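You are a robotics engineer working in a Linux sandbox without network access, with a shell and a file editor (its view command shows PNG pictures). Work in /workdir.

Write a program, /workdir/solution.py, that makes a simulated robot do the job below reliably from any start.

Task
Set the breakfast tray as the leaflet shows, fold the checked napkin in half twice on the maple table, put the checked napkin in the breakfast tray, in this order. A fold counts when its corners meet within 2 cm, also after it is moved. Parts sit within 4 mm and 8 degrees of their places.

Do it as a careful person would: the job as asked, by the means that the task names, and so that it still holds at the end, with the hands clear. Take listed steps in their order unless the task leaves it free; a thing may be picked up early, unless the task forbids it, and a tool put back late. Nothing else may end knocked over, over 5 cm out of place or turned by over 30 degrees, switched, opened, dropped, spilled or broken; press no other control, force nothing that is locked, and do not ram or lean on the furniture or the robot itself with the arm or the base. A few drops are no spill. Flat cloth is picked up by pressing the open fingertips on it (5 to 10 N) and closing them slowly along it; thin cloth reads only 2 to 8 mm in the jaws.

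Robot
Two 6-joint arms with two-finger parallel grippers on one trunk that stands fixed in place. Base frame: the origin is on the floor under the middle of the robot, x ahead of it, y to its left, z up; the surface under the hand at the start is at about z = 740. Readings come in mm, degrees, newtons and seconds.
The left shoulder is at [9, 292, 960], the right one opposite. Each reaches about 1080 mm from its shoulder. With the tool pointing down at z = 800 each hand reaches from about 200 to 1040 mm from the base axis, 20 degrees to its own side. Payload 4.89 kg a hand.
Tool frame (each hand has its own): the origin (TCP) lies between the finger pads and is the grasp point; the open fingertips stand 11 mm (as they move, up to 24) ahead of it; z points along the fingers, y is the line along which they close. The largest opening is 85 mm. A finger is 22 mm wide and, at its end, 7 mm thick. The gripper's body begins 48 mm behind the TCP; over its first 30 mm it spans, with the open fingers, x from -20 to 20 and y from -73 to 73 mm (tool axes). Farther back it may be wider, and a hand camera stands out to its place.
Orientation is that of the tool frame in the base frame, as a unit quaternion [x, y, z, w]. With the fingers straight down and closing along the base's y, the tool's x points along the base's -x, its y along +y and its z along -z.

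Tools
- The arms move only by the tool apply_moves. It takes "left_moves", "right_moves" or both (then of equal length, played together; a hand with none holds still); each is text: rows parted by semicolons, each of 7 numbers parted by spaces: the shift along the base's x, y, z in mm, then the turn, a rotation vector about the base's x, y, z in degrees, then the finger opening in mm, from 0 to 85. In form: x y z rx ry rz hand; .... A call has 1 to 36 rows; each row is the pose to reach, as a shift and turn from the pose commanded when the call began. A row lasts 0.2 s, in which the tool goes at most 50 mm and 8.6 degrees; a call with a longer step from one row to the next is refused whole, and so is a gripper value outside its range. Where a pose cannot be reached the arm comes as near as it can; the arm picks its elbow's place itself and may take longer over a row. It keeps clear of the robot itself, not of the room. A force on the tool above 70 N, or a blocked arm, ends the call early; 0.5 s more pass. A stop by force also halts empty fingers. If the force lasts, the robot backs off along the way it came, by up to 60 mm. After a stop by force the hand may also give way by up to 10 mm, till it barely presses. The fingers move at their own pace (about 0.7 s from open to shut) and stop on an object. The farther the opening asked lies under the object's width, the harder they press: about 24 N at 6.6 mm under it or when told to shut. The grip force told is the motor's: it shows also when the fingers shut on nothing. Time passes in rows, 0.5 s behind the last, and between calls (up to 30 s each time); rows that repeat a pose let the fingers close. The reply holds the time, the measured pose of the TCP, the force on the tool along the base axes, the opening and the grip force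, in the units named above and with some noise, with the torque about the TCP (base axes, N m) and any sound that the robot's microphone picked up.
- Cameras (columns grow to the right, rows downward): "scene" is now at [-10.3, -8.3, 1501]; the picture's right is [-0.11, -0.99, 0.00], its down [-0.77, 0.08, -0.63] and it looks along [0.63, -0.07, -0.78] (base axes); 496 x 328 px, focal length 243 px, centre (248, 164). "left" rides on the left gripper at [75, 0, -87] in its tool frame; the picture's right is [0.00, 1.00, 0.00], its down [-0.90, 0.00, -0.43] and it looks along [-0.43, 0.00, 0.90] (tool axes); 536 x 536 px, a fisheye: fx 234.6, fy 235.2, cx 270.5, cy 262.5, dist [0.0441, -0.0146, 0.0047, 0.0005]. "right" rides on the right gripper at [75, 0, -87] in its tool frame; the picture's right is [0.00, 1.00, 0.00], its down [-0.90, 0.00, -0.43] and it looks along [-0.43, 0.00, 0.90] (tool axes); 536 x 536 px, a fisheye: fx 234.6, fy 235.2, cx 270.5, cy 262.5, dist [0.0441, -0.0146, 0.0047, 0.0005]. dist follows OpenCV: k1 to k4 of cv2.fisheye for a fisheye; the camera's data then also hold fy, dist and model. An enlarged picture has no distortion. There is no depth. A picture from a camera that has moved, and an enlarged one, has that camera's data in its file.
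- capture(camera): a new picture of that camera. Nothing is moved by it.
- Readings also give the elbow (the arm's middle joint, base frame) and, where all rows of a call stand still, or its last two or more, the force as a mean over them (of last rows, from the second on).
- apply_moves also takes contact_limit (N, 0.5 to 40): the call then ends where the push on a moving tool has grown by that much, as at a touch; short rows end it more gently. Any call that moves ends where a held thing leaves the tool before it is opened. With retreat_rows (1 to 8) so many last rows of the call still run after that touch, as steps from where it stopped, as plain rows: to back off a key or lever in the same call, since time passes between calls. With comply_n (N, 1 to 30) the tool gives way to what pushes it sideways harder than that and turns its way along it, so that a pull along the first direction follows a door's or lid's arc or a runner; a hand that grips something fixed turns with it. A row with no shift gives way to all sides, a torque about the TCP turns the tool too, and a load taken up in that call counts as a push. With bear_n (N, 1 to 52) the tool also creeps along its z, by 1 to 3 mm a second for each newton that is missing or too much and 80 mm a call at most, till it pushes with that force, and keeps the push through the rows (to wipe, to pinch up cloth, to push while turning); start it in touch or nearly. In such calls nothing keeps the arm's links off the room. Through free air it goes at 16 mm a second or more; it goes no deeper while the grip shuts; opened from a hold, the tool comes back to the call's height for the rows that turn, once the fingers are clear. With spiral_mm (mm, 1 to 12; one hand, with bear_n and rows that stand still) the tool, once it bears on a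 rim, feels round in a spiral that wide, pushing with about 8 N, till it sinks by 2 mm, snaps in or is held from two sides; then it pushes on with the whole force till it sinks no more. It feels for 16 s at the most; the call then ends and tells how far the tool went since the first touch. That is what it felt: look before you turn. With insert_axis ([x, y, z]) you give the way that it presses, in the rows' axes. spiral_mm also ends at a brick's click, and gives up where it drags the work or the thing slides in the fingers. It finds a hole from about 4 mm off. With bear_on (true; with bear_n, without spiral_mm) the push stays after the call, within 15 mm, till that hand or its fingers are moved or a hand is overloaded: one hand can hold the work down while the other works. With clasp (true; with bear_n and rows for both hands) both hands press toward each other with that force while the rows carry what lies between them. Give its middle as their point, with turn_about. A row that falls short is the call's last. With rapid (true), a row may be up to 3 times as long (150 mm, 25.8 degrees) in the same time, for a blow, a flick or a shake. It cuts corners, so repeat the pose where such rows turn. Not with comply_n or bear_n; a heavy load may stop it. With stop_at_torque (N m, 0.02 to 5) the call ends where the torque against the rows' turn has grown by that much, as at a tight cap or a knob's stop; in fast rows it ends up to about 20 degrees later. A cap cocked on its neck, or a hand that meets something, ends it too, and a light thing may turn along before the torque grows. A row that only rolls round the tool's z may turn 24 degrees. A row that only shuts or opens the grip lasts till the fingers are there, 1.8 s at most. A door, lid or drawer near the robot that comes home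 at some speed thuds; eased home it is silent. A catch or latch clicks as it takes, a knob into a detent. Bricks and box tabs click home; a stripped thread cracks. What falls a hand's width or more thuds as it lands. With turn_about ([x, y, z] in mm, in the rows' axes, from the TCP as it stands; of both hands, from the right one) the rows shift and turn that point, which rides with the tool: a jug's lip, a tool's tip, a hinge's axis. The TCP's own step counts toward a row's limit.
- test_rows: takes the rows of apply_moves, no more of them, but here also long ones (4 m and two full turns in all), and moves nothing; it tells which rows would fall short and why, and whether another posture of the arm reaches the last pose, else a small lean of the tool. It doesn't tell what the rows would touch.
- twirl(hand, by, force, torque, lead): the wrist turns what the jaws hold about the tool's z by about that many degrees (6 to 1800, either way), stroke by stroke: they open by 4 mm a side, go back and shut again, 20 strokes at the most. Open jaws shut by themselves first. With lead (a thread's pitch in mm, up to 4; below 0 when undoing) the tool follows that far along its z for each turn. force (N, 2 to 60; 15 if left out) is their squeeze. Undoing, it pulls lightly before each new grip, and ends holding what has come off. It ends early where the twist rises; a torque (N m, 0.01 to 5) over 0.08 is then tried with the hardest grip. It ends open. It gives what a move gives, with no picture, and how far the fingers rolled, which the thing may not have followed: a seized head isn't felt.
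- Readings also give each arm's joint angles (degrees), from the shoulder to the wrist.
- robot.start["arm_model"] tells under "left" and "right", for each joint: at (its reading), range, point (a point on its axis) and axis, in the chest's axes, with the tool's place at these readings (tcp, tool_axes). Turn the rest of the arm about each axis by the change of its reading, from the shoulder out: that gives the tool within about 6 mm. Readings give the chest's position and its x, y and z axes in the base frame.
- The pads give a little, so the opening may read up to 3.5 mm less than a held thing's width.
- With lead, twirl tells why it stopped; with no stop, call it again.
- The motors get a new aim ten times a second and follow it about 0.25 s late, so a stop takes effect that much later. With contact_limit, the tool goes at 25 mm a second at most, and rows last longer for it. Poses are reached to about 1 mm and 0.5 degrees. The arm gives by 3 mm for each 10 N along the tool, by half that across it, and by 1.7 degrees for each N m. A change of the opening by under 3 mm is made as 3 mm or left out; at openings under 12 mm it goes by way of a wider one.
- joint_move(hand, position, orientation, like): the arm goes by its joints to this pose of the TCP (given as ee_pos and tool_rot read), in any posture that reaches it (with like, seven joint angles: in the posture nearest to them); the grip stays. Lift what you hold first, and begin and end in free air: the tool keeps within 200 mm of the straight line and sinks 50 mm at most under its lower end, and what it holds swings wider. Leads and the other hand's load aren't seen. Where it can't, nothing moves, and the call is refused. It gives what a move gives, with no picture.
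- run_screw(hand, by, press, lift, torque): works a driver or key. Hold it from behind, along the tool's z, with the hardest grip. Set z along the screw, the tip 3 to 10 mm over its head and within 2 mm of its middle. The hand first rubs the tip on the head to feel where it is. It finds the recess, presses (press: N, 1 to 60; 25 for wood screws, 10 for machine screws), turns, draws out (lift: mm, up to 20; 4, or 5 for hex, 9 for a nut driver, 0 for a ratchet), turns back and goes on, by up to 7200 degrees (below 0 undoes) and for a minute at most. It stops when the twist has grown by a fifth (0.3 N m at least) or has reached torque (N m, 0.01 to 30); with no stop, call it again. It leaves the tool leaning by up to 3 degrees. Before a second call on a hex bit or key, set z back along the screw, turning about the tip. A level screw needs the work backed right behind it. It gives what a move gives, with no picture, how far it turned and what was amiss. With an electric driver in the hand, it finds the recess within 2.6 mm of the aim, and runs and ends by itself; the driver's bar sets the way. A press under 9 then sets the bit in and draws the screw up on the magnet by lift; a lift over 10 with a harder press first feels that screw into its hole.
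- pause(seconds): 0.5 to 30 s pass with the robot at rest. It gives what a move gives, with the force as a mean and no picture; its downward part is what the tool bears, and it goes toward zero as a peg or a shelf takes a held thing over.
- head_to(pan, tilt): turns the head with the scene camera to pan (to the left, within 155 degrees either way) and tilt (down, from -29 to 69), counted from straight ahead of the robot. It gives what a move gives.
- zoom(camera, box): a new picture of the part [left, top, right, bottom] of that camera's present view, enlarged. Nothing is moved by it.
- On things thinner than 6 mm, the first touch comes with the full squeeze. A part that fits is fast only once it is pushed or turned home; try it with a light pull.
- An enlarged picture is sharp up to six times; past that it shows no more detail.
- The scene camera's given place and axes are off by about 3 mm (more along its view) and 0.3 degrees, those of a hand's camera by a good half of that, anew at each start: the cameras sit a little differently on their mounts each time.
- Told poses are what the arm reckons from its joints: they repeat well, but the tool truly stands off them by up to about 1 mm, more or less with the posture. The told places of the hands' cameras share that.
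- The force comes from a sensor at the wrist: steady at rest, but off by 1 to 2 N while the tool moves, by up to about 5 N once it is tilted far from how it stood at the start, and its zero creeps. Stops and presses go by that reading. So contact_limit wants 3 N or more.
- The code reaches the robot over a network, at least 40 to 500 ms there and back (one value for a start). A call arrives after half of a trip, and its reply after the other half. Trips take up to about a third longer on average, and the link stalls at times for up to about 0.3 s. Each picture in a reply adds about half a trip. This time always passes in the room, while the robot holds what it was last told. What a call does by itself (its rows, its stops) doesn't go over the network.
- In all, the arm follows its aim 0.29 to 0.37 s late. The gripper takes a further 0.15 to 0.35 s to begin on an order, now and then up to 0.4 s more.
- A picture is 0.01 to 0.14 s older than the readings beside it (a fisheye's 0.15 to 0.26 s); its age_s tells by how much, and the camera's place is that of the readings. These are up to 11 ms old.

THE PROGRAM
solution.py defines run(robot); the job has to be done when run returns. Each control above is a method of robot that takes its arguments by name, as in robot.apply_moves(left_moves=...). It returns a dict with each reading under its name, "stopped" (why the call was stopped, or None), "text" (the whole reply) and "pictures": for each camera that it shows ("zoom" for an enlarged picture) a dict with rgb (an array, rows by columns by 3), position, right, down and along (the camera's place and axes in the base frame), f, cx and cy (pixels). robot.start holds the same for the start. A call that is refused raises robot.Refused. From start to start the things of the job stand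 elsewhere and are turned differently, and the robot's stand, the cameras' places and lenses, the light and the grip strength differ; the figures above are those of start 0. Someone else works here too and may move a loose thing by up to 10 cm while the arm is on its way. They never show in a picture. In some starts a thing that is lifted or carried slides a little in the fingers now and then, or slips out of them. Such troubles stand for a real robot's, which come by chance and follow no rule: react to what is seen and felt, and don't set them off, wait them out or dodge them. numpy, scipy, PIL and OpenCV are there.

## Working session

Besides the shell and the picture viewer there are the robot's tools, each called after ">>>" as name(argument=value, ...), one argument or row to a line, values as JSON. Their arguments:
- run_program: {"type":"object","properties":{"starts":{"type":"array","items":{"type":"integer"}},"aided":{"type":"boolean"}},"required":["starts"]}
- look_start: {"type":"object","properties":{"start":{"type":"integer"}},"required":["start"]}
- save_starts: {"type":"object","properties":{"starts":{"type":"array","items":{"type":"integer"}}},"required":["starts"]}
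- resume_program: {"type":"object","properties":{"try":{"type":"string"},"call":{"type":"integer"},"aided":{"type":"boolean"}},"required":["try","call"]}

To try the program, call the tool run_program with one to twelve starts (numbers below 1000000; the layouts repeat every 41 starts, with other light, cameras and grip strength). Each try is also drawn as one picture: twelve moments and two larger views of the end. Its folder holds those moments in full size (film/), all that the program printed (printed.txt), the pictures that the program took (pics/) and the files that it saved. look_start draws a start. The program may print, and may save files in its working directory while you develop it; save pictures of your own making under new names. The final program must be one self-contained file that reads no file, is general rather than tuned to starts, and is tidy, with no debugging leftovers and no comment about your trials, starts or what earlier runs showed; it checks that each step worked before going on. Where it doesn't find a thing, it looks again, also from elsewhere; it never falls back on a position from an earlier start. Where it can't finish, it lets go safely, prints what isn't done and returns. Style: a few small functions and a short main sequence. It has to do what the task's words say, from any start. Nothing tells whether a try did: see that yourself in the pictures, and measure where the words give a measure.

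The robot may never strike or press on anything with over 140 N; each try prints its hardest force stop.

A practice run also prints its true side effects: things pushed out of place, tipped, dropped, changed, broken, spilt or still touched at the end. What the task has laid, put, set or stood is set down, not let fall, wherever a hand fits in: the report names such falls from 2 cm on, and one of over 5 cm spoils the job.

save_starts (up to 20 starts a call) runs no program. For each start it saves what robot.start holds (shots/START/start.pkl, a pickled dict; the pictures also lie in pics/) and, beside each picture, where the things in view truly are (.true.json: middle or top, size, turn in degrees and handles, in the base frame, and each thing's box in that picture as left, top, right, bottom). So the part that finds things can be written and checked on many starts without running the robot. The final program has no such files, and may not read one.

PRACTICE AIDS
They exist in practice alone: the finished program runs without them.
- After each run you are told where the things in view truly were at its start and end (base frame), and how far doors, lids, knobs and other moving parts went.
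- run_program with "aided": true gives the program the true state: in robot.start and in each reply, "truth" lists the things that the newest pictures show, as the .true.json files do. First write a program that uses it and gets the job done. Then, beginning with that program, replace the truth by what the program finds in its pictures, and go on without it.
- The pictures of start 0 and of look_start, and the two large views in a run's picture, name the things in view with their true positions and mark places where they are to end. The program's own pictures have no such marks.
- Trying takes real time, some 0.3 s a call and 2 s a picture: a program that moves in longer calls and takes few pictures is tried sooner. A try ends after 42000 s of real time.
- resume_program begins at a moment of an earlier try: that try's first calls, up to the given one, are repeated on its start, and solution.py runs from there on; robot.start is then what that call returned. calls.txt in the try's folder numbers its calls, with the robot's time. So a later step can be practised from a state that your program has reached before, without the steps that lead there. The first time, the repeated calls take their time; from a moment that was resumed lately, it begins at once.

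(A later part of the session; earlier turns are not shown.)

```bash
cd /workdir; cat dev/e6.py dev/hooks.py dev/dbg.py dev/util.py dev/t_scene.py dev/t_egg.py dev/mk.sh
```

```text
from dataclasses import replace
PARTS = {}
def truth_list(rig): return rig.robot.latest
def keep_parts(rig, tag):
    """match truth to known parts; report those that moved"""
    for t in rig.robot.latest:
        if 'centre' not in t: continue
        c = np.array(t['centre']); same = [k for k in PARTS if k[0] == t['name']]
        n = 2 if t['name'] in ('egg cup', 'boiled egg') else 1
        k = min(same, key=lambda k: dist(PARTS[k]['centre'], c)) if same else None
        if k is None or (len(same) < n and dist(PARTS[k]['centre'], c) > 40): k = (t['name'], len(same))
        elif dist(PARTS[k]['centre'], c) > 4 and t['name'] != HELD[0]: print(f'\n   MOVED {k} {PARTS[k]["centre"]} -> {t["centre"]} tilt {t.get("tilt")} at {tag} t={rig.reply["time_s"]}', end='')
        PARTS[k] = t
HELD = [None]
def snap(rig, camera, xy, half, z, tag, **kw):
    p = rig.zoom(camera, xy, half, z); note(rig, tag, truth=rig.robot.latest, offset=rig.offset['right'].copy(), **kw); keep_parts(rig, tag); return p
def near_truth(rig, name, xy):
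    c = [t for t in rig.robot.latest if t['name'] == name and 'centre' in t]
    return min(c, key=lambda t: dist(t['centre'][:2], xy[:2])) if c else None
def look(rig, point, yaw, tilt, tag, grip=KEEP, move=True, **kw):
    if move: rig.travel(right=aim(point, LOOK, yaw, tilt, grip))
    rig.robot.pause(seconds=0.5)
    return snap(rig, 'right', point, 60, point[2], tag, point=np.array(point), **kw)
def true_tray():
    t = PARTS[('breakfast tray', 0)]; return Tray(np.array(t['centre'][:2]), t['yaw'])
def rows_for(rig, h, ways):
    return '; '.join(' '.join(f'{v:.1f}' for v in (*(p[:3] - rig.position(h)), *(attitude(p) * rig.rotation(h).inv()).as_rotvec(degrees=True), 40)) for p in ways)
def transfer(rig, kind, name, start, k, stock):
    tray = true_tray(); snap(rig, 'scene', stock, 125, 790, 'stock')
    foot = np.array([*start[:2], FLOOR]); base = ARM_BASE['right']
    for attempt in range(3):
        yaw = bearing(foot[:2] - base); tilt = float(np.clip((max(dist(foot[:2], base), dist(tray.hole(k), base) + 10) - 875) / 4.6, 0, 33))
        p = look(rig, foot + (0, 0, kind.waist), yaw, tilt, 'part', kind.width + 24, kind=kind.name)
        t = near_truth(rig, name, foot)
        if t and dist(t['centre'][:2], foot[:2]) < 20: break
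        if t: foot[:2] = t['centre'][:2]
    xy, s = see_part([p], kind, foot, 25); err = xy - t['centre'][:2]
    print(f'\n{kind.name[:6]:6} t={rig.reply["time_s"]:.0f} tilt {tilt:.0f} see {err.round(1)} {s:.2f}', end='')
    foot[:2] = xy if np.linalg.norm(err) < 4 else t['centre'][:2]
    waist = foot + (0, 0, kind.waist)
    rig.move(step=45, right=aim(waist, kind.ahead + 42, yaw, tilt))
    st = rig.move(contact_limit=6, right=aim(waist, kind.ahead, yaw, tilt))
    if st: print(' APPROACH', st, end='')
    rig.move(right=pose(grip=kind.width - 7)); print(' w', rig.width('right'), rig.reply['right_grip_force'], end='')
    HELD[0] = name; snap(rig, 'right', waist, 60, waist[2], 'gripped', kind=kind.name)
    out = bearing(tray.hole(k) - base); row = out + wrap(tray.yaw - out, 180); yaw2 = float(np.clip(out, row - 45, row + 45))
    rim = BLOCK if kind is not EGG else FLOOR + CUP.height
    point = np.array([*tray.hole(k), rim])
    hover = aim(point, LOOK, yaw2, tilt); via = hover.copy(); via[:2] -= 120 * heading(out)
    st = rig.move(step=45, right=[aim(waist + (0, 0, 25), kind.ahead, yaw, tilt), aim(waist, 120, yaw, tilt), via, hover])
    if st: print(' CARRY', st, end='')
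    p = look(rig, point, yaw2, tilt, 'hole', move=False, k=k, kind=kind.name)
    tcp = rig.position('right'); snap(rig, 'right', tcp, 45, tcp[2] - 10, 'held', kind=kind.name)
    t = near_truth(rig, name, tcp); expect = tcp + rig.rotation('right').apply([0, 0, kind.ahead]) + (0, 0, kind.height / 2 - kind.waist)
    print(' held', t and (np.array(t['centre']) - expect).round(), t and t['tilt'], rig.width('right'), end='')
    if rig.width('right') < kind.width - 6: print(' LOST', end=''); rig.zoom('scene', (700, -150), 450); note(rig, 'lost', truth=rig.robot.latest); print([(t['name'], t['centre'], t.get('tilt')) for t in rig.robot.latest if t['name'] == name]); return
    if kind is EGG:
        xy, s = see_part([p], CUP, np.array([*point[:2], FLOOR]), 14); t = near_truth(rig, 'egg cup', point); ref = np.array(t['centre'][:2])
    else:
        xy, s = see_hole([p], k, point[:2]); ref = true_tray().hole(k)
    print(f' | hole {(xy - ref).round(1)} {s:.2f}', end='')
    if dist(xy, ref) > 4.5: xy = ref
    seat = np.array([*xy, FLOOR + kind.waist + (EGG_SEAT if kind is EGG else 0)])
    at = lambda dz: aim(seat + (0, 0, dz), kind.ahead, yaw2, tilt)
    st = rig.move(step=45, right=[at(60), at(28)])
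    if st: print(' DOWN', st, end='')
    st = rig.move(contact_limit=4, right=at(-8)); high = rig.position('right')[2] - at(0)[2]
    print(f' high {high:.1f} {bool(st)}', np.round(rig.reply['right_ft_force']), end='')
    if high > 5 and kind is not EGG:
        rig.move(right=[pose(), pose()], bear_n=8, spiral_mm=5, insert_axis=[0, 0, -1]); print(' SPIRAL', rig.reply['stopped'], (rig.position('right') - at(0)[:3]).round(1), end='')
    snap(rig, 'right', seat, 60, seat[2], 'seated', kind=kind.name); t = near_truth(rig, name, seat); print(' seated', t['centre'][2], t['tilt'], end='')
    rig.move(right=pose(grip=kind.width + 10)); rig.move(step=40, right=aim(seat, LOOK, yaw2, tilt))
    look(rig, seat, yaw2, tilt, 'result', move=False, kind=kind.name, k=k); HELD[0] = None
    t = near_truth(rig, name, seat); print(' | result', (np.array(t['centre']) - [*xy, 0]).round(1), t['tilt'], end='')
    rig.travel(right=via)
def run(robot):
    global EGG
    rig = Rig(Spy(robot)); seed = int(abs(rig.position('left')[0] * 10)); keep_parts(rig, 'start')
    EGG = replace(EGG, ahead=(19, 17, 14)[seed % 3]); print('egg ahead', EGG.ahead, end='')
    rig.travel(**{h: pose(PARK[h], HIGH, 0, 0, 0, 85) for h in HANDS})
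    robot.head_to(pan=-10, tilt=50); rig.capture('scene'); note(rig, 'scene', truth=rig.robot.latest); keep_parts(rig, 'parked')
    for x in (530, 930):
        for y in (-580, -180, 220): snap(rig, 'scene', (x, y), 215, TABLE, 'survey')
    tray, base = true_tray(), ARM_BASE['right']
    k = min(range(4), key=lambda k: dist(tray.hole(k), base)); salt = np.array([*PARTS[('small salt shaker', 0)]['centre'][:2], FLOOR])
    for what, point in (('hole', np.array([*tray.hole(k), BLOCK])), ('salt', salt + (0, 0, 44))):
        if dist(point[:2], base) > 880: continue
        out = bearing(point[:2] - base); seen, turns = [], []; rig.offset['right'][:] = 0
        for turn in (-60, 60):
            p = look(rig, point, out + turn, 0, 'calib', k=k, what=what); turns.append(rig.rotation('right').as_matrix()[:2, :2])
            seen.append(see_hole([p], k, point[:2])[0] if what == 'hole' else see_part([p], SALT, salt, 20)[0])
        b = np.linalg.solve(turns[0] - turns[1], seen[1] - seen[0]); print(' offset', what, b.round(1), end='')
    if np.linalg.norm(b) < 7: rig.offset['right'][:2] = b
    rig.travel(right=pose(np.minimum(tray.at(0, ROW), (780, 0)), 980, 0, 0, 0)); rig.robot.pause(seconds=0.5); snap(rig, 'right', tray.at(0, ROW), 140, BLOCK, 'row')
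    order = lambda name: sorted((t['centre'] for k, t in PARTS.items() if k[0] == name), key=lambda c: dist(c[:2], base))
    stock = np.mean(order('egg cup'), 0)[:2]
    first = 1 if abs(wrap(tray.yaw - bearing(tray.hole(0) - base), 360)) < 90 else 0
    for kind, name, ks in ((CUP, 'egg cup', (first, 1 - first)), (EGG, 'boiled egg', (first, 1 - first)), (SALT, 'small salt shaker', (2,)), (PEPPER, 'small pepper shaker', (3,))):
        for start, k in zip(order(name), ks):
            try: transfer(rig, kind, name, start, k, stock)
            except Exception as e:
                import traceback; print(' ERROR', traceback.format_exc()[-300:]); rig.move(right=pose(grip=70)); rig.move(right=pose(z=930))
    rig.travel(right=pose(np.minimum(tray.centre, (780, 0)), 1000, 0, 0, 0, 85)); rig.robot.pause(seconds=0.5); snap(rig, 'right', tray.centre, 200, BLOCK, 'done')
    rig.travel(right=pose(PARK['right'], HIGH, 0, 0, 0)); snap(rig, 'scene', tray.centre, 230, BLOCK, 'done_scene')
    lane = the_lane(); print('\nt', rig.reply['time_s'], 'real', round(time.time() - T0))
    for turn in (90, -90):
        steps = [abreast(lane + (118, -118 * np.sign(turn)), s, z, turn) for s, z in ((400, 950), (117, 900), (117, 765))]
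        r = robot.test_rows(**{h + '_moves': rows_for(rig, h, [s[h] for s in steps]) for h in HANDS}); print(turn, r['text'][:330] if seed % 4 == 0 or 'short' in r['text'] else r['text'][:60], [k for k in r if k not in rig.reply] if seed % 4 == 0 else '')
    v = seed % 6; hands = HANDS if seed % 2 else ('right',)
    spot = abreast(lane + (60, 0), 200, 900); rig.travel(**{h: [spot[h], pose(z=TOUCH + 20, grip=GAPE)] for h in hands})
    for v in range(6):
        rig.move(**{h: pose(z=TOUCH + 6, grip=GAPE) for h in hands}); rig.move(contact_limit=4, **{h: pose(z=TOUCH - 12) for h in hands}); t0 = rig.reply['time_s']; ways = {}
        for h in hands:
            p = rig.pose(h); G = [GAPE] * 2 + list(np.linspace(GAPE, 0, 9)); ways[h] = []
            for i, g in enumerate(G if v < 5 else [0]):
                d = np.zeros(7); w = i % 2 == 0
                if v == 0: d[3] = 0.6 * w
                if v == 1: d[0] = 0.6 * w
                if v == 2: d[2] = -0.2 * (i + 1)
                if v == 3: d[2] = 1.1 * w
                if v == 4: d[3] = 1.5 * w
                q = p + d; q[6] = g; ways[h].append(q)
        rig.move(bear_n=7, **ways); print(len(hands), 'v', v, round(rig.reply['time_s'] - t0, 1), rig.width('right'), rig.reply['right_ft_force'][2], end=' | ')
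        rig.move(**{h: pose(z=TOUCH + 15) for h in hands})
    rig.travel(**{h: pose(z=900) for h in hands})


import pickle, time
LOG = []; T0 = time.time(); TRUTH = {}
class Spy:
    def __init__(s, robot): s._r = robot; s.start = robot.start; s.Refused = robot.Refused; s.calls = 0; s.keep(robot.start); s.npics = 0
    def resumed(s):
        s.start = dict(s._r.start); s.start['pictures'] = {c: s.capture(camera=c)['pictures'][c] for c in ('left', 'right', 'scene')}; return s
    def keep(s, r):
        if r.get('pictures') and r.get('truth') is not None: s.latest = r['truth']
        for t in r.get('truth') or []: TRUTH[t['name'] + ('_top' if 'top' in t else '')] = t
    def __getattr__(s, name):
        def call(**kw):
            r = getattr(s._r, name)(**kw); s.calls += 1; s.keep(r); s.npics += name in ('zoom', 'capture'); return r
        return call
def note(rig, tag, **kw):
    N = TRUTH.get('checked napkin')
    LOG.append(dict(tag=tag, call=rig.robot.calls, npics=rig.robot.npics, t=rig.reply['time_s'], N=N, pose={h: rig.pose(h) for h in HANDS}, w={h: rig.width(h) for h in HANDS}, **kw))
    pickle.dump(LOG, open('log.pkl', 'wb')); return N
def tips(rig, hand, tag):
    rig.zoom(hand, rig.position(hand)[:2], 45, rig.position(hand)[2] - 20); note(rig, tag)
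_see = see_cloth; VIEWS = []
def see_cloth(pictures, centre, half, **kw):
    c = _see(pictures, centre, half, **kw)
    name = f'v{len(VIEWS):02d}.png'; VIEWS.append(name)
    cv2.imwrite(name, draw(c, TRUTH.get('checked napkin'), name=name[:3], top=c.top if c else Top(pictures, centre, half, **kw))[:, :, ::-1])
    return c
def gaps(N):
    C = np.array(N['own_corners']); return [round(dist(C[i], C[j])) for i, j in ((0, 1), (1, 2), (2, 3), (3, 0), (0, 2), (1, 3))]
_pinch = pinch
def pinch(rig, spots, *a, **k):
    w = _pinch(rig, spots, *a, **k)
    for h in spots: tips(rig, h, 'pinch')
    print('  pinch', [rig.width(h) for h in spots], [round(dist(rig.position(h)[:2], spots[h][0])) for h in spots], end='')
    return w
def the_lane():
    tb = TRUTH['maple table_top']['top']; return np.array([tb[0] - 390, tb[1]])
def stage(rig, tag):
    N = note(rig, tag); print('\n' + tag, 'call', rig.robot.calls, 't', rig.reply['time_s'], 'real', round(time.time() - T0), 'open', N['lies_open'], gaps(N), end=''); return N


def draw(c, N=None, pts=(), name='', top=None):
    top = top or c.top
    im = top.rgb.astype(np.uint8).copy()
    px = lambda q: tuple(int(round(v)) for v in ((np.asarray(q[:2]) - top.origin) / top.scale)[::-1])
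    if c is not None:
        cv2.drawContours(im, cv2.findContours(c.mask.astype(np.uint8), 0, 1)[0], -1, (0, 0, 255), 1)
        for h in c.hems:
            cv2.line(im, px(h.start), px(h.end), (0, 200, 0), 2)
            for q in (h.first_corner, h.last_corner):
                if q is not None: cv2.circle(im, px(q.tip), 7, (255, 0, 255), 2)
    for q in (N['own_corners'] if N else []): cv2.circle(im, px(q), 3, (255, 0, 0), -1)
    for q in pts: cv2.drawMarker(im, px(q), (0, 0, 0), 0, 14, 2)
    im = im[::-1, ::-1].copy(); cv2.putText(im, name, (3, 18), 0, 0.6, (0, 0, 255), 2); return im
import json,glob,cv2,numpy as np,pickle,re,sys,os
sys.path.insert(0,os.path.dirname(__file__))
from mont import mont
def load(f):
    p={k:(np.array(v) if isinstance(v,list) else v) for k,v in json.load(open(f[:-4]+'.json')).items()}
    p['rgb']=cv2.imread(f)[:,:,::-1].copy(); return p
def runs(no): return sorted(glob.glob(f'runs/{no}_*'),key=lambda d:int(re.findall(r'\d+',d)[-1]))
def pics(d): return [f for f in sorted(glob.glob(d+'/pics/*.png')) if '/000_' not in f]
def label(im,t): cv2.putText(im,str(t),(3,14),0,0.5,(255,255,0),1); return im
def save(ims,cols,name='a'): cv2.imwrite(f'view/{name}.png',mont(ims,cols)[:,:,::-1])
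def logged(d):
    """log entries of a run with the picture that was taken last before each"""
    LL=pickle.load(open(d+'/log.pkl','rb')); P=pics(d); shift=len(P)-max(x['npics'] for x in LL)
    for l in LL: l['file']=P[l['npics']+shift-1] if l['npics'] else None; l['start']=int(d.split('start')[1])
    return LL
def calibrated(l):
    from scipy.spatial.transform import Rotation
    p=load(l['file'])
    if p['position'][2]<1400 and 'offset' in l:
        q=l['pose']['right']; p['position']=p['position']+Rotation.from_euler('ZXY',[q[3],q[5],180-q[4]],degrees=True).apply(l['offset'])
    return p
import sys,time; sys.path.insert(0,'dev')
from util import *
exec(open('src/a_base.py').read()); exec(open('src/b_tray.py').read())
_peaks=peaks; S=[]
def peaks(top,score,centre,radius,least):
    f=_peaks(top,score,centre,radius,least*0.3); S[:]=[(x,float(top.at(score,x))) for x in f]; return [x for x,s in S if s>least]
NAME={'egg cup':CUP,'boiled egg':EGG,'small salt shaker':SALT,'small pepper shaker':PEPPER}
for d in runs('009'):
    L=logged(d); P=[load(l['file']) for l in L if l['tag']=='survey']; T=L[0]['truth']; get=lambda n,key='centre':[t for t in T if t['name']==n and key in t]
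    t0=time.process_time(); top=Top(P,(740,-150),700,755,3.0); tr=see_tray(top); sd=see_side_tray(top); fr=see_front(Top(P,(740,-150),700,740,3.0)); b=get('breakfast tray')[0]; g=get('grey side tray')
    print(L[0]['start'],'tray',tr and (tr.centre-b['centre'][:2],float(wrap(tr.yaw-b['yaw'],360))),'side',sd and g and sd.centre-g[0]['centre'][:2],'front',fr-get('maple table','top')[0]['top'][:2]+(390,0),round(time.process_time()-t0,1),end=' ')
    l=[l for l in L if l['tag']=='stock'][0]; p=load(l['file']); c=np.r_[np.mean([t['centre'][:2] for t in get('egg cup')],0),FLOOR]
    for n,k in NAME.items():
        f=see_parts(p,k,c,200,1.0 if k in (CUP,EGG) else 0.7); same=[t['centre'][:2] for t in (get(n) if k in (CUP,EGG) else get('small salt shaker')+get('small pepper shaker'))]
        good=[s for x,s in S if min(dist(x,q) for q in same)<10]; bad=[s for x,s in S if min(dist(x,q) for q in same)>=10]
        print(f'|{n[6:10]} {len(f)} e{max([min(dist(x[:2],t["centre"][:2]) for t in get(n)) for x in f]+[0]):.0f} {min(good+[9]):.2f}/{max(bad+[0]):.2f}',end='')
    print()
import sys; sys.path.insert(0,'dev')
from util import *
from scipy.optimize import least_squares
exec(open('src/a_base.py').read()); exec(open('src/b_tray.py').read())
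SH=np.array([20.5,25,31.])
def egg_outline(eye, centre, axis, sh=None):
    a,c0,c1=SH if sh is None else sh
    view = unit(centre - eye); side = unit(np.cross(view, (0, 0, 1))); turn = np.linspace(0, 2 * np.pi, 72, endpoint=False)[:, None]
    normal = np.cos(turn) * side + np.sin(turn) * np.cross(side, view) - view * 23 / dist(centre, eye)
    rise = normal @ axis; length = np.where(rise > 0, c1, c0)
    point = a ** 2 * normal + ((length ** 2 - a ** 2) * rise)[:, None] * axis
    return centre + point / np.sqrt((point * normal).sum(1))[:, None], normal
def edges(p):
    level = np.log(blur(p['rgb'], 1.0) + 8); grey = level.mean(2, keepdims=True)
    return 0.35 * grey + 2 * (level - grey)
def fit(pictures, centre, rim, verbose=False):
    F=[edges(p) for p in pictures]; q=np.r_[centre,0,0.]
    axis=lambda q: unit([*np.tan(np.radians(q[3:5])),1])
    for reach in (7,5,3,2):
        steps=np.arange(-reach-.5,reach+.6,0.25); found=[]
        for p,f in zip(pictures,F):
            pts,n=egg_outline(p['position'],q[:3],axis(q)); uv=project(p,pts[:,None]+steps[:,None]*n[:,None])-.5
            prof=cv2.remap(f,*np.moveaxis(uv,-1,0).astype(np.float32),cv2.INTER_LINEAR)
            g=np.linalg.norm(prof[:,4:]-prof[:,:-4],axis=2); k=g.argmax(1); ok=(pts[:,2]>rim+2)&(g.max(1)>0.05)
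            found.append((ok,(pts+steps[k+2][:,None]*n),n))
        def res(q):
            r=[((egg_outline(p['position'],q[:3],axis(q))[0]-e)*n).sum(1)[ok] for p,(ok,e,n) in zip(pictures,found)]
            return np.r_[np.concatenate(r),(q[:3]-centre)*[.05,.05,.1],q[3:]*.01]
        s=least_squares(res,q,loss='cauchy',f_scale=0.5); q=s.x
    return q,s.fun[:-5],found
if __name__=='__main__':
  ims=[]; R=[]
  for d in runs('009'):
    L=logged(d)
    for i,l in enumerate(L):
        if l['tag']=='part' and l['kind']=='egg':
            t=min([t for t in l['truth'] if t['name']=='boiled egg'],key=lambda t:dist(t['centre'][:2],l['point'][:2]))
            P=[calibrated(l),calibrated(L[i-1])]; q,r,fd=fit(P[:1],np.array(t['centre'])-[0,0,3],762); q2,r2,_=fit(P[1:],np.array(t['centre'])-[0,0,3],762)
            print(l['start'],'ring',round(l['pose']['right'][4]),q[3:].round(1),np.median(abs(r)).round(2),'scene',q2[3:].round(1),np.median(abs(r2)).round(2),end=' | ')
            ok,e,n=fd[0]; rr=np.full(72,np.nan); rr[ok]=r; R.append(rr)
        if l['tag']=='result' and l['kind']=='egg':
            t=min([t for t in l['truth'] if t['name']=='boiled egg'],key=lambda t:dist(t['centre'][:2],l['point'][:2]))
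            P=[calibrated(l)]; q,r,fd=fit(P,np.r_[l['point'][:2],794],789)
            print('cup',(q[:3]-t['centre']).round(1),q[3:].round(1),np.hypot(*q[3:]).round(1),'true',t['tilt'],np.median(abs(r)).round(2))
            if len(ims)<12:
                im=P[0]['rgb'].copy(); pts,n=egg_outline(P[0]['position'],q[:3],unit([*np.tan(np.radians(q[3:5])),1]))
                for u in project(P[0],fd[0][1][fd[0][0]]): cv2.circle(im,tuple(int(v) for v in u),2,(0,255,0),-1)
                for u in project(P[0],pts): cv2.circle(im,tuple(int(v) for v in u),1,(255,0,0),-1)
                ims.append(label(im[130:450,110:430].copy(),f"{l['start']} {t['tilt']}"))
  print(np.nanmedian(R,0)[::2].round(1)); save(ims,6)
#!/bin/sh
# usage: mk.sh extra files...
cd /workdir; cat src/[a-e]_*.py dev/dbg.py dev/hooks.py "$@" > solution.py; python -m py_compile solution.py
```

```bash
cd /workdir; cat src/c_see.py src/d_act.py
```

```text
# ---------------------------------------------------------------- seeing the napkin

SIDE = 293.0    # length of the napkin's side
CHECK = 33.5    # period of its pattern
BORDER = 4.4    # a hem runs this far outside the middle of a stripe
ACROSS = np.linspace(2, 2 + CHECK, 16, endpoint=False)


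@dataclass
class Corner:
    """A square corner; the cloth lies between its side `first` and the side left of that."""
    tip: np.ndarray
    first: np.ndarray

    @property
    def second(self):
        return perp(self.first)


@dataclass
class Hem:
    """A straight piece of the napkin's own border, with the cloth on its left."""
    start: np.ndarray
    end: np.ndarray
    quality: float
    first_corner: Corner = None
    last_corner: Corner = None

    @property
    def along(self):
        return unit(self.end - self.start)

    @property
    def length(self):
        return dist(self.start, self.end)


def cloth_mask(top):
    """Where the napkin is. Its colours lie on one curve from white to yellow; wood is redder."""
    lit = top.seen & (top.light > -1.3)
    tint = np.clip(top.yellow, -0.3, 0.7)
    curve = np.array([-0.23, 0.36, -0.055])
    dots = morph(lit & (top.yellow > 0.26) & (top.red - np.polyval(curve, tint) < 0.07), cv2.MORPH_OPEN, 2 / top.scale)
    dots &= largest(away(dots) * top.scale < 24, dots)
    if dots.sum() * top.scale ** 2 < 400:
        return None
    gap = away(dots) * top.scale
    core = morph(dots, cv2.MORPH_CLOSE, 20 / top.scale) & lit
    curve[1:] += np.polyfit(tint[core], (top.red - np.polyval(curve, tint))[core], 1)
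    shade = top.light - blur(top.light * dots, 14 / top.scale) / (blur(dots, 14 / top.scale) + 1e-12)
    features = np.dstack([70 + 900 * (top.red - np.polyval(curve, tint)),
                          120 + 150 * np.minimum(top.yellow, -0.22), 120 + 25 * np.clip(shade, -3, 0.2)])
    labels = np.where((gap > 32) | ~top.seen, cv2.GC_BGD, cv2.GC_PR_BGD).astype(np.uint8)
    labels[core | (lit & (gap < 24) & (features[..., 0] < 88) & (shade > -0.3))] = cv2.GC_PR_FGD
    labels[morph(dots, cv2.MORPH_ERODE, 2 / top.scale) | morph(core, cv2.MORPH_ERODE, 10 / top.scale)] = cv2.GC_FGD
    box = ndimage.find_objects((gap < 48).astype(int))[0]
    part = np.ascontiguousarray(labels[box])
    cv2.setRNGSeed(0)
    cv2.grabCut(np.ascontiguousarray(features[box].clip(0, 255).astype(np.uint8)), part, None,
                np.zeros((1, 65)), np.zeros((1, 65)), 2, cv2.GC_INIT_WITH_MASK)
    labels[box] = part
    return ndimage.binary_fill_holes(largest(morph(labels & 1, cv2.MORPH_OPEN, 2 / top.scale)))


def straight_runs(outline, tolerance=4.0, least=45):
    count, ring, runs, last = len(outline), np.vstack([outline, outline]), [], 0
    for first in range(count):
        last, grew = max(last, first + 2), False
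        while last + 1 < first + count:
            chord = ring[first:last + 2] - ring[first]
            if np.abs(chord @ perp(chord[-1])).max() >= tolerance * np.linalg.norm(chord[-1]):
                break
            last, grew = last + 1, True
        if grew and dist(ring[last], ring[first]) >= least:
            runs.append(ring[first:last + 1])
    return runs


def hem_offset(wave):
    """How far a hem lies from the line at which the phase of the stripes was taken."""
    return wrap(np.angle(wave) * CHECK / (2 * np.pi) - BORDER, CHECK / 2)


class Cloth:
    """The napkin in a top view: its outline, hems and corners."""

    def __init__(self, top, mask):
        self.top, self.mask = top, mask.astype(np.float32)
        self.pattern = np.clip(1 - np.exp(-top.yellow - 0.24), 0, 0.62)
        self.pattern /= np.percentile(self.pattern[mask], 90)
        self.centre = top.world(np.argwhere(mask).mean(0))
        self.area = mask.sum() * top.scale ** 2
        self.outline = self.trace(mask)
        self.hems = self.find_hems()
        self.corners = []
        for corner in filter(None, (c for hem in self.hems for c in (hem.first_corner, hem.last_corner))):
            if all(dist(corner.tip, known.tip) > 12 for known in self.corners):
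                self.corners.append(corner)

    def trace(self, mask, spacing=3.0):
        contour = max(cv2.findContours(mask.astype(np.uint8), cv2.RETR_EXTERNAL, cv2.CHAIN_APPROX_NONE)[0], key=len)
        ring = self.top.world(ndimage.gaussian_filter1d(contour[:, 0, ::-1].astype(float), 2, axis=0, mode='wrap'))
        if cv2.contourArea(ring.astype(np.float32), oriented=True) < 0:
            ring = ring[::-1]
        ring = np.vstack([ring, ring[:1]])
        run = np.r_[0, np.cumsum(np.linalg.norm(np.diff(ring, axis=0), axis=1))]
        return np.stack([np.interp(np.arange(0, run[-1], spacing), run, c) for c in ring.T], 1)

    def covers(self, xy):
        return self.top.at(self.mask, xy) > 0.5

    def weave(self, origin, along, lengths, depths=ACROSS):
        """Complex amplitudes of the stripes that run along a strip and of those that cross it."""
        strip = self.top.at(self.pattern, origin + lengths[:, None, None] * along + depths[None, :, None] * perp(along))
        strip = (strip - strip.mean()) / 0.16
        return (np.mean(strip * np.exp(2j * np.pi * depths / CHECK)[None, :]),
                np.mean(strip * np.exp(2j * np.pi * lengths / CHECK)[:, None]))

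    def hem_along(self, run):
        """The hem that a straight run of the outline follows; None where it is a mere fold."""
        middle = run[2:-2].mean(0)
        along = np.linalg.svd(run[2:-2] - middle, full_matrices=False)[2][0]
        along *= np.sign(along @ (run[-1] - run[0]))
        lengths = np.arange((run[0] - middle) @ along, (run[-1] - middle) @ along, 2.0)
        waves = {turn: self.weave(middle, heading(bearing(along) + turn), lengths)[0] for turn in range(-10, 11)}
        turn = max(waves, key=lambda t: abs(waves[t]))
        wave = waves[turn]
        if abs(wave) < 0.55 or abs(hem_offset(wave)) > 4 or abs(np.radians(turn)) * np.ptp(lengths) > 9:
            return None
        along = heading(bearing(along) + turn)
        line = middle + perp(along) * hem_offset(wave) + np.arange(lengths[0] - 25, lengths[-1] + 25)[:, None] * along
        line = line[largest(self.covers(line + 7 * perp(along)) & ~self.covers(line - 9 * perp(along)))]
        return Hem(line[0], line[-1], abs(wave)) if len(line) > 40 else None

    def corner_at(self, guess, first_side):
        """The napkin's own corner near a place, if the cloth lies flat there, left of `first_side`."""
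        sides = [heading(bearing(first_side) + turn) for turn in range(-12, 13, 2)]
        x = max(sides, key=lambda side: np.abs(self.weave(guess, side, ACROSS)).sum())
        y, waves = perp(x), np.array(self.weave(guess, x, ACROSS))
        if np.abs(waves).min() < 0.55 or np.abs(hem_offset(waves)).max() > 5.5:
            return None
        corner = guess + y * hem_offset(waves[0]) + x * hem_offset(waves[1])
        out = np.arange(10, 45, 3.0)[:, None]
        inside, outside = (self.covers(corner + np.vstack([out * x + d * y, out * y + d * x])).mean() for d in (6, -6))
        return Corner(corner, x) if inside > 0.9 and outside < 0.1 else None

    def outer_corner(self, guess, first_side):
        """The square corner of the outline near a place, whether hems or folds make it."""
        ring, outward = self.outline, -unit(first_side + perp(first_side))
        near = np.linalg.norm(ring - guess, axis=1) < 70
        if not near.any():
            return None
        ring = np.roll(ring, -np.argmax(np.where(near, ring @ outward, -np.inf)), 0)
        ahead, behind = ring[4:22], ring[-21:-3]

        def misfit(x):
            offsets = np.r_[ahead @ perp(x) - np.median(ahead @ perp(x)), behind @ x - np.median(behind @ x)]
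            return np.abs(offsets).mean()

        x = min((heading(bearing(first_side) + turn) for turn in range(-25, 26)), key=misfit)
        tip = x * np.median(behind @ x) + perp(x) * np.median(ahead @ perp(x))
        return Corner(tip, x) if misfit(x) < 2.5 else None

    def find_hems(self):
        found, kept = filter(None, map(self.hem_along, straight_runs(self.outline))), []
        for hem in sorted(found, key=lambda h: -h.length * min(h.quality, 0.9)):
            middle = (hem.start + hem.end) / 2
            if not any(k.along @ hem.along > 0.9 and 0 < (middle - k.start) @ k.along < k.length for k in kept):
                hem.first_corner = self.corner_at(hem.start, hem.along)
                hem.last_corner = self.corner_at(hem.end, perp(hem.along))
                kept.append(hem)
        return kept


def see_cloth(pictures, centre, half, z=TABLE + 2, scale=1.0):
    top = Top(pictures, centre, half, z, scale)
    mask = cloth_mask(top)
    return Cloth(top, mask) if mask is not None and mask.sum() * scale ** 2 > 1500 else None


# ---------------------------------------------------------------- handling the napkin

GAPE = 42.0             # opening at the start of a pinch
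REACH = GAPE / 2 + 7    # a pinch is centred this far inside the hem, so both fingertips stand on the cloth
MARGIN = 15.0           # and this far from the corner beside it
NEAREST = 112.0         # least distance between the two hands
HIGH = 1065.0           # carrying height
PRESS = 4.0


@dataclass
class Hold:
    """Two pinches on one border, in the order that has the cloth on the left.

    Each is a place and the border's direction there. `span` is their distance when the border is
    taut, and `whole` tells that they sit at its two corners.
    """
    places: tuple
    directions: tuple
    span: float
    whole: bool

    @property
    def turn(self):
        """Heading from the border into the cloth."""
        return float(wrap(bearing(self.places[0] - self.places[1]) - 90, 360))


def corner_hold(first, last, length):
    places = (first.tip + MARGIN * first.first + REACH * first.second,
              last.tip + MARGIN * last.second + REACH * last.first)
    return Hold(places, (first.first, -last.second), length - 2 * MARGIN, True)


def hem_hold(hem):
    first = hem.first_corner.tip + MARGIN * hem.along if hem.first_corner else hem.start + 28 * hem.along
    last = hem.last_corner.tip - MARGIN * hem.along if hem.last_corner else hem.end - 28 * hem.along
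    inward = REACH * perp(hem.along)
    return Hold((first + inward, last + inward), (hem.along, hem.along), (last - first) @ hem.along, False)


def holds(cloth):
    """The ways to take the napkin with both hands."""
    found = [hem_hold(hem) for hem in cloth.hems]
    for a in cloth.corners:
        for b in cloth.corners:
            if 200 < dist(a.tip, b.tip) < SIDE + 12:
                way = unit(b.tip - a.tip)
                if way @ a.first > 0.85 and way @ b.second < -0.85:
                    found.append(corner_hold(a, b, SIDE))
    return [hold for hold in found if hold.span > NEAREST]


def look_down(rig, xy, half=230):
    """Look at a square of the table with the right hand's camera."""
    rig.travel(left=pose(PARK['left'], HIGH, 0, 0, 0), right=pose(xy + (50, 0), TABLE + 1.9 * half, 0, 0, 0, 85))
    tiles = [rig.zoom('right', xy + (a, b), half / 2 + 12) for a in (-half / 2, half / 2) for b in (-half / 2, half / 2)]
    return see_cloth(tiles, xy, half)


def stroke(rig, hand, start, end):
    """Way points that let the push build up and then move the fingers at an even pace."""
    z = rig.position(hand)[2]
    openings = [start] * 2 + list(np.linspace(start, end, int(abs(end - start) / 5) + 1))
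    return [pose(z=z + 0.1 * (k % 2 == 0), grip=g) for k, g in enumerate(openings)]


def pinch(rig, spots, gape=GAPE, clearance=8):
    """Press open fingertips on the cloth and close them; `spots` gives each hand's place and yaw."""
    rig.travel(**{hand: [pose(xy, 900, yaw, 0, 0, gape), pose(z=810)] for hand, (xy, yaw) in spots.items()})
    rig.move(**{hand: pose(xy, TOUCH + clearance, yaw) for hand, (xy, yaw) in spots.items()})
    rig.move(contact_limit=4, **{hand: pose(z=TOUCH - 12) for hand in spots})
    rig.move(bear_n=7, **{hand: stroke(rig, hand, gape, 0) for hand in spots})
    return min(rig.width(hand) for hand in spots)


def unpinch(rig, hands, gape=GAPE):
    """Undo a pinch: the fingertips press lightly and draw the ridge flat as they open."""
    rig.move(contact_limit=3, **{hand: pose(z=TOUCH - 8) for hand in hands})
    rig.move(bear_n=PRESS, **{hand: stroke(rig, hand, 0, gape) for hand in hands})
    rig.move(step=30, **{hand: pose(z=TOUCH + 60) for hand in hands})


def abreast(middle, span, z, turn=0.0):
    """Way points for two hands that hold a border between them, cameras outward."""
    side = heading(turn + 90) * span / 2
    return {'left': pose(middle + side, z, turn - 90, 0, 0), 'right': pose(middle - side, z, turn + 90, 0, 0)}


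def together(steps):
    return {hand: [step[hand] for step in steps] for hand in HANDS}


def spots_of(hold, ahead):
    """Each hand's place and yaw; `ahead` puts the cloth on the far side once the hands are abreast."""
    order = (0, 1) if ahead else (1, 0)
    turn = hold.turn if ahead else float(wrap(hold.turn + 180, 360))
    spots = {}
    for hand, k, yaw in zip(HANDS, order, (turn - 90, turn + 90)):
        spots[hand] = hold.places[k], yaw + wrap(bearing(hold.directions[k]) - yaw, 180)
    return spots, turn


def draw_on(rig, lane, span, turn):
    """Lift the pinched napkin and draw half of it onto the table, over the front edge."""
    left, right = (rig.position(hand)[:2] for hand in HANDS)
    middle, first = (left + right) / 2, dist(left, right)
    steps = [abreast(middle, first, 920, turn)]
    steps += [abreast(middle + k * (lane + (-15, 0) - middle), first + k * (span - first),
                      920 + k * (HIGH - 920), turn * (1 - k)) for k in (0.25, 0.5, 0.75, 1)]
    rig.move(**together(steps))
    rig.move(step=28, **together([abreast(lane + (x, 0), span, TOUCH + z)
                                  for x, z in ((-15, 195), (140, 195), (205, 110))]))


def trailing_corners(rig, lane, span):
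    """The two corners that lie on the table while the opposite border is held, the left one first."""
    corners = []
    for hand, side, first_side in (('left', 1, heading(-90)), ('right', -1, heading(0))):
        guess = lane + (40, side * (span / 2 + MARGIN))
        cloth = see_cloth([rig.zoom(hand, guess, 95)], guess, 95)
        corners.append(cloth and cloth.outer_corner(guess, first_side))
    return corners


def fold_back(rig, corners, span):
    """Bring the held corners back and down onto the lying ones."""
    middle, turn = np.mean(corners, 0), bearing(corners[0] - corners[1]) - 90
    rig.move(step=20, **together([abreast(middle + x * heading(turn), span, TOUCH + z, turn)
                                  for x, z in ((120, 95), (60, 55), (REACH, 25), (REACH, 10))]))
```

View /workdir/start0/pics/000_scene.png

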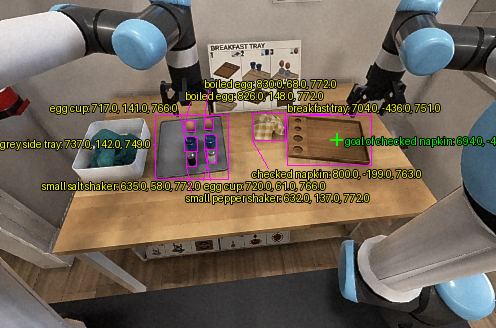

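```bash
cd /workdir; cat dev/e4.py dev/e5.py; sed -n '/def best_tip/,/^def draw(/p' runs/007_start0/solution.py | head -90; ls runs/008_start1 runs/008_start1/film; cat runs/008_start1/printed.txt | head -40
```

```text
_pinch = pinch
def pinch(rig, spots, *a, **k):
    ok = _pinch(rig, spots, *a, **k); tips(rig, 'right', 'pinch')
    print('  pinch', [rig.width(h) for h in spots], [round(dist(rig.position(h)[:2], spots[h][0])) for h in spots], end='')
    return ok
def run(robot):
    global GAPE, INSET, PRESS
    rig = Rig(Spy(robot)); seed = int(abs(rig.position('left')[0] * 10)); v1, v2 = seed % 3, (seed // 3) % 4
    GAPE, INSET, PRESS = [(40, 7, 4), (30, 6, 4), (40, 7, 2)][v1]
    tb = TRUTH['maple table_top']['top']; lane = np.array([tb[0] - 390, tb[1]])
    xy, half, avoid = np.array(TRUTH['checked napkin']['centre'][:2]), 150, []
    print('variant', v1, v2)
    for it in range(7):
        cloth = look_down(rig, xy, half); N = note(rig, 'look')
        print('\n', it, 'call', rig.robot.calls, 't', rig.reply['time_s'], 'open', N['lies_open'], end='')
        if cloth is None: return
        hem = best_hem(cloth) if half > 200 else None
        if hem is None:
            tip, inward = best_tip(cloth, avoid)
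            left_at = trail_out(rig, lane, tip, inward)
            if left_at is None: avoid.append(tip); continue
            avoid = [left_at]; xy, half = np.array([lane[0] + 125, left_at[1] + 150 * np.sign(lane[1] - left_at[1])]), 230
            continue
        span = draw_on(rig, lane, hem); print(' span', span and round(span), end='')
        if span is None: continue
        xy, avoid = lane + (125, 0), []
        if is_whole(hem) and hem.along[1] < 0:
            corners = trailing_corners(rig, lane); N = note(rig, 'half', corners=corners)
            rig.zoom('scene', lane + (100, 0), 220)
            C = np.array(N['own_corners']); low = sorted(C[np.argsort(C[:, 2])[:2], :2], key=lambda c: -c[1])
            print(' trailing', (np.array(low) - lane).round().tolist(), [None if c is None else (c - l).round().tolist() for c, l in zip(corners, low)], end='')
            if abs(dist(*low) - SIDE) < 12:
                fold_back(rig, [l if c is None else c for c, l in zip(corners, low)], span); tips(rig, 'right', 'down')
                rig.move(contact_limit=3, **{h: pose(z=TOUCH - 8) for h in HANDS})
                rig.move(bear_n=PRESS, **{h: stroke(rig, h, 5, GAPE) for h in HANDS}); tips(rig, 'right', 'opened')
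                rig.move(step=30, **{h: pose(z=TOUCH + 60) for h in HANDS})
                break
        leave_flat(rig, lane, span)
    else: return
    look_down(rig, lane + (100, 0), 190); N = note(rig, 'fold1'); print('\nfold1 call', rig.robot.calls, gaps(N), end='')
    C = np.array(sorted(N['own_corners'], key=lambda c: c[1]))[:, :2]; R, L = C[:2].mean(0), C[2:].mean(0)
    y = unit(L - R); x = -perp(y); yaw = bearing(x)
    swing, depth, gape, inset = [(1, 62, 40, 7), (0, 62, 30, -1), (1, 35, 40, 7), (0, 35, 40, 7)][v2]
    spot = R + x * depth + y * (gape / 2 + inset)
    if not pinch(rig, {'right': (spot, yaw)}, gape): return
    at = lambda s, z: pose(R + x * depth + y * s, TOUCH + z)
    if swing:
        rig.move(step=25, right=[at(90, 120), at(200, 215), at(260, 235), at(330, 200), at(400, 100)])
        rig.zoom('scene', L + (60, 30), 220, 800); N = note(rig, 'half2')
        C = np.array(N['own_corners']); low = C[np.argsort(C[:, 2])[:2], :2]; print(' low', dist(*low).__round__(), end='')
        R = low.mean(0)
        rig.move(step=20, right=[at(105, 85), at(55, 50), at(27, 22), at(27, 10)]); tips(rig, 'right', 'down')
        unpinch(rig, ['right'], gape); xy = R + (60, 60)
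    else:
        end = dist(L, R) - gape - inset + 4
        rig.move(step=20, right=[at(55, 45), at(100, 80), at(150, 80), at(end - 10, 45), at(end, 20), at(end, 10)]); tips(rig, 'right', 'down')
        rig.move(right=[pose(grip=30), pose(z=TOUCH + 10.02), pose(z=TOUCH + 10)]); tips(rig, 'right', 'opened')
        rig.move(step=15, right=at(end + 45, 35)); xy = L + (60, -60)
    look_down(rig, xy, 150); N = note(rig, 'fold2'); print('\nfold2 call', rig.robot.calls, gaps(N), 't', rig.reply['time_s'], round(time.time() - T0))
def swing(rig, lane, hold):
    spots, turn = spots_of(hold, True)
    if pinch(rig, spots) < 1: return False
    draw_on(rig, lane, hold.span, turn)
    corners = trailing_corners(rig, lane, hold.span); N = note(rig, 'half')
    rig.zoom('scene', lane + (120, 0), 200); note(rig, 'scene')
    print(' w', [rig.width(h) for h in HANDS], 'trailing', [c and (c.tip - lane).round().tolist() for c in corners], (np.array(N['own_corners']) - [*lane, 740]).round().tolist(), end='')
    if None in corners: return False
    fold_back(rig, [c.tip for c in corners], hold.span)
    for h in HANDS: tips(rig, h, 'down')
    rig.move(contact_limit=3, **{h: pose(z=TOUCH - 8) for h in HANDS})
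    rig.move(bear_n=PRESS, **{h: stroke(rig, h, 0, GAPE) for h in HANDS})
    for h in HANDS: tips(rig, h, 'opened')
    rig.move(step=30, **{h: pose(z=TOUCH + 60) for h in HANDS})
    return True
def run(robot):
    rig = Rig(Spy(robot).resumed()); lane = the_lane()
    cloth = look_down(rig, lane + (125, 0)); stage(rig, 'look')
    hold = max([h for h in holds(cloth) if h.whole and abs(h.turn) < 100], key=lambda h: -abs(h.turn))
    if not swing(rig, lane, hold): return
    cloth = look_down(rig, lane + (110, 0), 190); N = stage(rig, 'fold1'); print((np.array(N['own_corners']) - [*lane, 740]).round().tolist())
    c = cloth.centre
    C = [cloth.outer_corner(c + d, heading(a)) for d, a in (((-72, -146), 0), ((72, -146), 90), ((72, 146), 180), ((-72, 146), 270))]
    print([q and (q.tip - lane).round().tolist() for q in C])
    if None in C: return
    options = [corner_hold(C[0], C[1], dist(C[0].tip, C[1].tip)), corner_hold(C[2], C[3], dist(C[2].tip, C[3].tip))]
    for hold in options:
        spots, turn = spots_of(hold, True); rows = {}
        for h, (xy, yaw) in spots.items():
            rows[h + '_moves'] = '; '.join(' '.join(f'{v:.1f}' for v in (*(p[:3] - rig.position(h)), *(attitude(p) * rig.rotation(h).inv()).as_rotvec(degrees=True), 40))
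                for p in (pose(xy + (0, 150 if h == 'left' else -150), 950, yaw / 2, 0, 0), pose(xy, 900, yaw, 0, 0), pose(xy, 765, yaw, 0, 0)))
        r = rig.robot.test_rows(**rows); print(round(turn), round(hold.span), {k: v for k, v in r.items() if k not in ('truth', 'pictures')})
    hold = options[int(lane[1] < 0)]
    if swing(rig, lane, hold):
        look_down(rig, lane + (110, 0), 150); N = stage(rig, 'fold2'); print((np.array(N['own_corners']) - [*lane, 740]).round().tolist())
def best_tip(cloth, avoid):
    """A corner to lift the napkin by, and the way into the cloth from it."""
    options = []
    for hem in cloth.hems:
        for corner, turn in ((hem.first_corner, 45), (hem.last_corner, 135)):
            if corner is not None:
                options.append((dist(corner, cloth.centre) + 0.5 * hem.length, corner, heading(bearing(hem.along) + turn)))
    ring = cloth.outline
    for tip, before, after in zip(ring, np.roll(ring, 12, 0), np.roll(ring, -12, 0)):
        inward = (before + after) / 2 - tip
        if np.linalg.norm(inward) > 8 and cloth.covers(tip + 40 * unit(inward)):
            options.append((dist(tip, cloth.centre) + 2 * np.linalg.norm(inward) - 50, tip, unit(inward)))
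    return max(options, key=lambda o: o[0] - 150 * sum(dist(o[1], a) < 50 for a in avoid))[1:]


def trail_out(rig, lane, tip, inward):
    """Lift the napkin by one corner and trail it along the table; tells where the corner was left."""
    spot = tip + 28 * inward
    yaw = easy_yaw('right', spot, bearing(inward) - 90)
    if not pinch(rig, {'right': (spot, yaw)}, 40, clearance=25):
        rig.move(right=pose(z=900, grip=40))
        return None
    side = np.sign(inward @ perp(heading(yaw))) * np.array([0, 225])
    middle = lane + (125, 20)
    rig.move(right=[pose(z=960), pose(middle + side, 1115, 0), pose(), pose(middle - side, TOUCH + 8)])
    unpinch(rig, ['right'], 40)
    return middle - side


def hem_grips(hem):
    """Where two hands take a hem, the left hand's place first."""
    first = hem.start + 30 * hem.along if hem.first_corner is None else hem.first_corner + MARGIN * hem.along
    last = hem.end - 30 * hem.along if hem.last_corner is None else hem.last_corner - MARGIN * hem.along
    ends = [p + perp(hem.along) * (GAPE / 2 + INSET) for p in (first, last)]
    return ends if hem.along[1] < 0 else ends[::-1]


def is_whole(hem):
    return (hem.first_corner is not None and hem.last_corner is not None
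            and abs(dist(hem.first_corner, hem.last_corner) - SIDE) < 12)


def best_hem(cloth):
    usable = [hem for hem in cloth.hems if dist(*hem_grips(hem)) > 110 and abs(hem.along[1]) > 0.4]
    return max(usable, key=lambda hem: dist(*hem_grips(hem)) - 40 * hem.along[1], default=None)


def abreast(middle, span, z, turn=0.0):
    """Way points for two hands that hold a hem between them, cameras outward."""
    side = heading(turn + 90) * span / 2
    return {'left': pose(middle + side, z, turn - 90), 'right': pose(middle - side, z, turn + 90)}


def together(steps):
    return {hand: [step[hand] for step in steps] for hand in HANDS}


def draw_on(rig, lane, hem):
    """Lift the napkin by a hem with both hands and draw half of it over the table's edge."""
    left, right = hem_grips(hem)
    middle, span, turn = (left + right) / 2, dist(left, right), bearing(left - right) - 90
    if not pinch(rig, {'left': (left, turn - 90), 'right': (right, turn + 90)}):
        rig.move(**{hand: pose(z=TOUCH + 10, grip=GAPE) for hand in HANDS})
        rig.move(**{hand: pose(z=900) for hand in HANDS})
        return None
    steps = [abreast(middle, span, 900, turn)]
    steps += [abreast(middle + k * (lane + (-20, 0) - middle), span, 900 + k * (HIGH - 900), turn * (1 - k))
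              for k in (0.25, 0.5, 0.75, 1)]
    rig.move(**together(steps))
    steps = [abreast(lane + (x, 0), span, TOUCH + z) for x, z in ((-20, 190), (115, 190), (175, 105))]
    rig.move(step=25, **together(steps))
    return span


def leave_flat(rig, lane, span):
    rig.move(step=25, **abreast(lane + (225, 0), span, TOUCH + 8))
    unpinch(rig, HANDS)


def trailing_corners(rig, lane):
    """The two corners that lie on the table while the other two are held, the left one first."""
    corners = []
    for hand, side, first_side in (('left', 1, (0, -1)), ('right', -1, (1, 0))):
        guess = lane + (25, side * SIDE / 2)
        cloth = see_cloth([rig.zoom(hand, guess, 95)], guess, 95)
        found = [c for hem in (cloth.hems if cloth else []) for c in (hem.first_corner, hem.last_corner)
                 if c is not None and dist(c, guess) < 60]
        corners.append(min(found, key=lambda c: dist(c, guess), default=None))
    return corners

runs/008_start1:
calls.txt
film
film.png
log.pkl
pics
printed.txt
solution.py
v00.png
v01.png
v02.png

runs/008_start1/film:
00_0s.png
01_5s.png
02_13s.png
03_26s.png
04_32s.png
05_39s.png
06_46s.png
07_53s.png
08_58s.png
09_84s.png
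10_92s.png
11_93s.png

look call 8 t 59.1 real 551 open 0.7 [283, 188, 176, 207, 345, 241]  pinch [2.1, 2.1] [0, 0] w [2.1, 2.1] trailing [None, [62.0, -159.0]] [[197.0, 147.0, 99.0], [197.0, -147.0, 97.0], [62.0, -160.0, 1.0], [42.0, 123.0, 2.0]]
```

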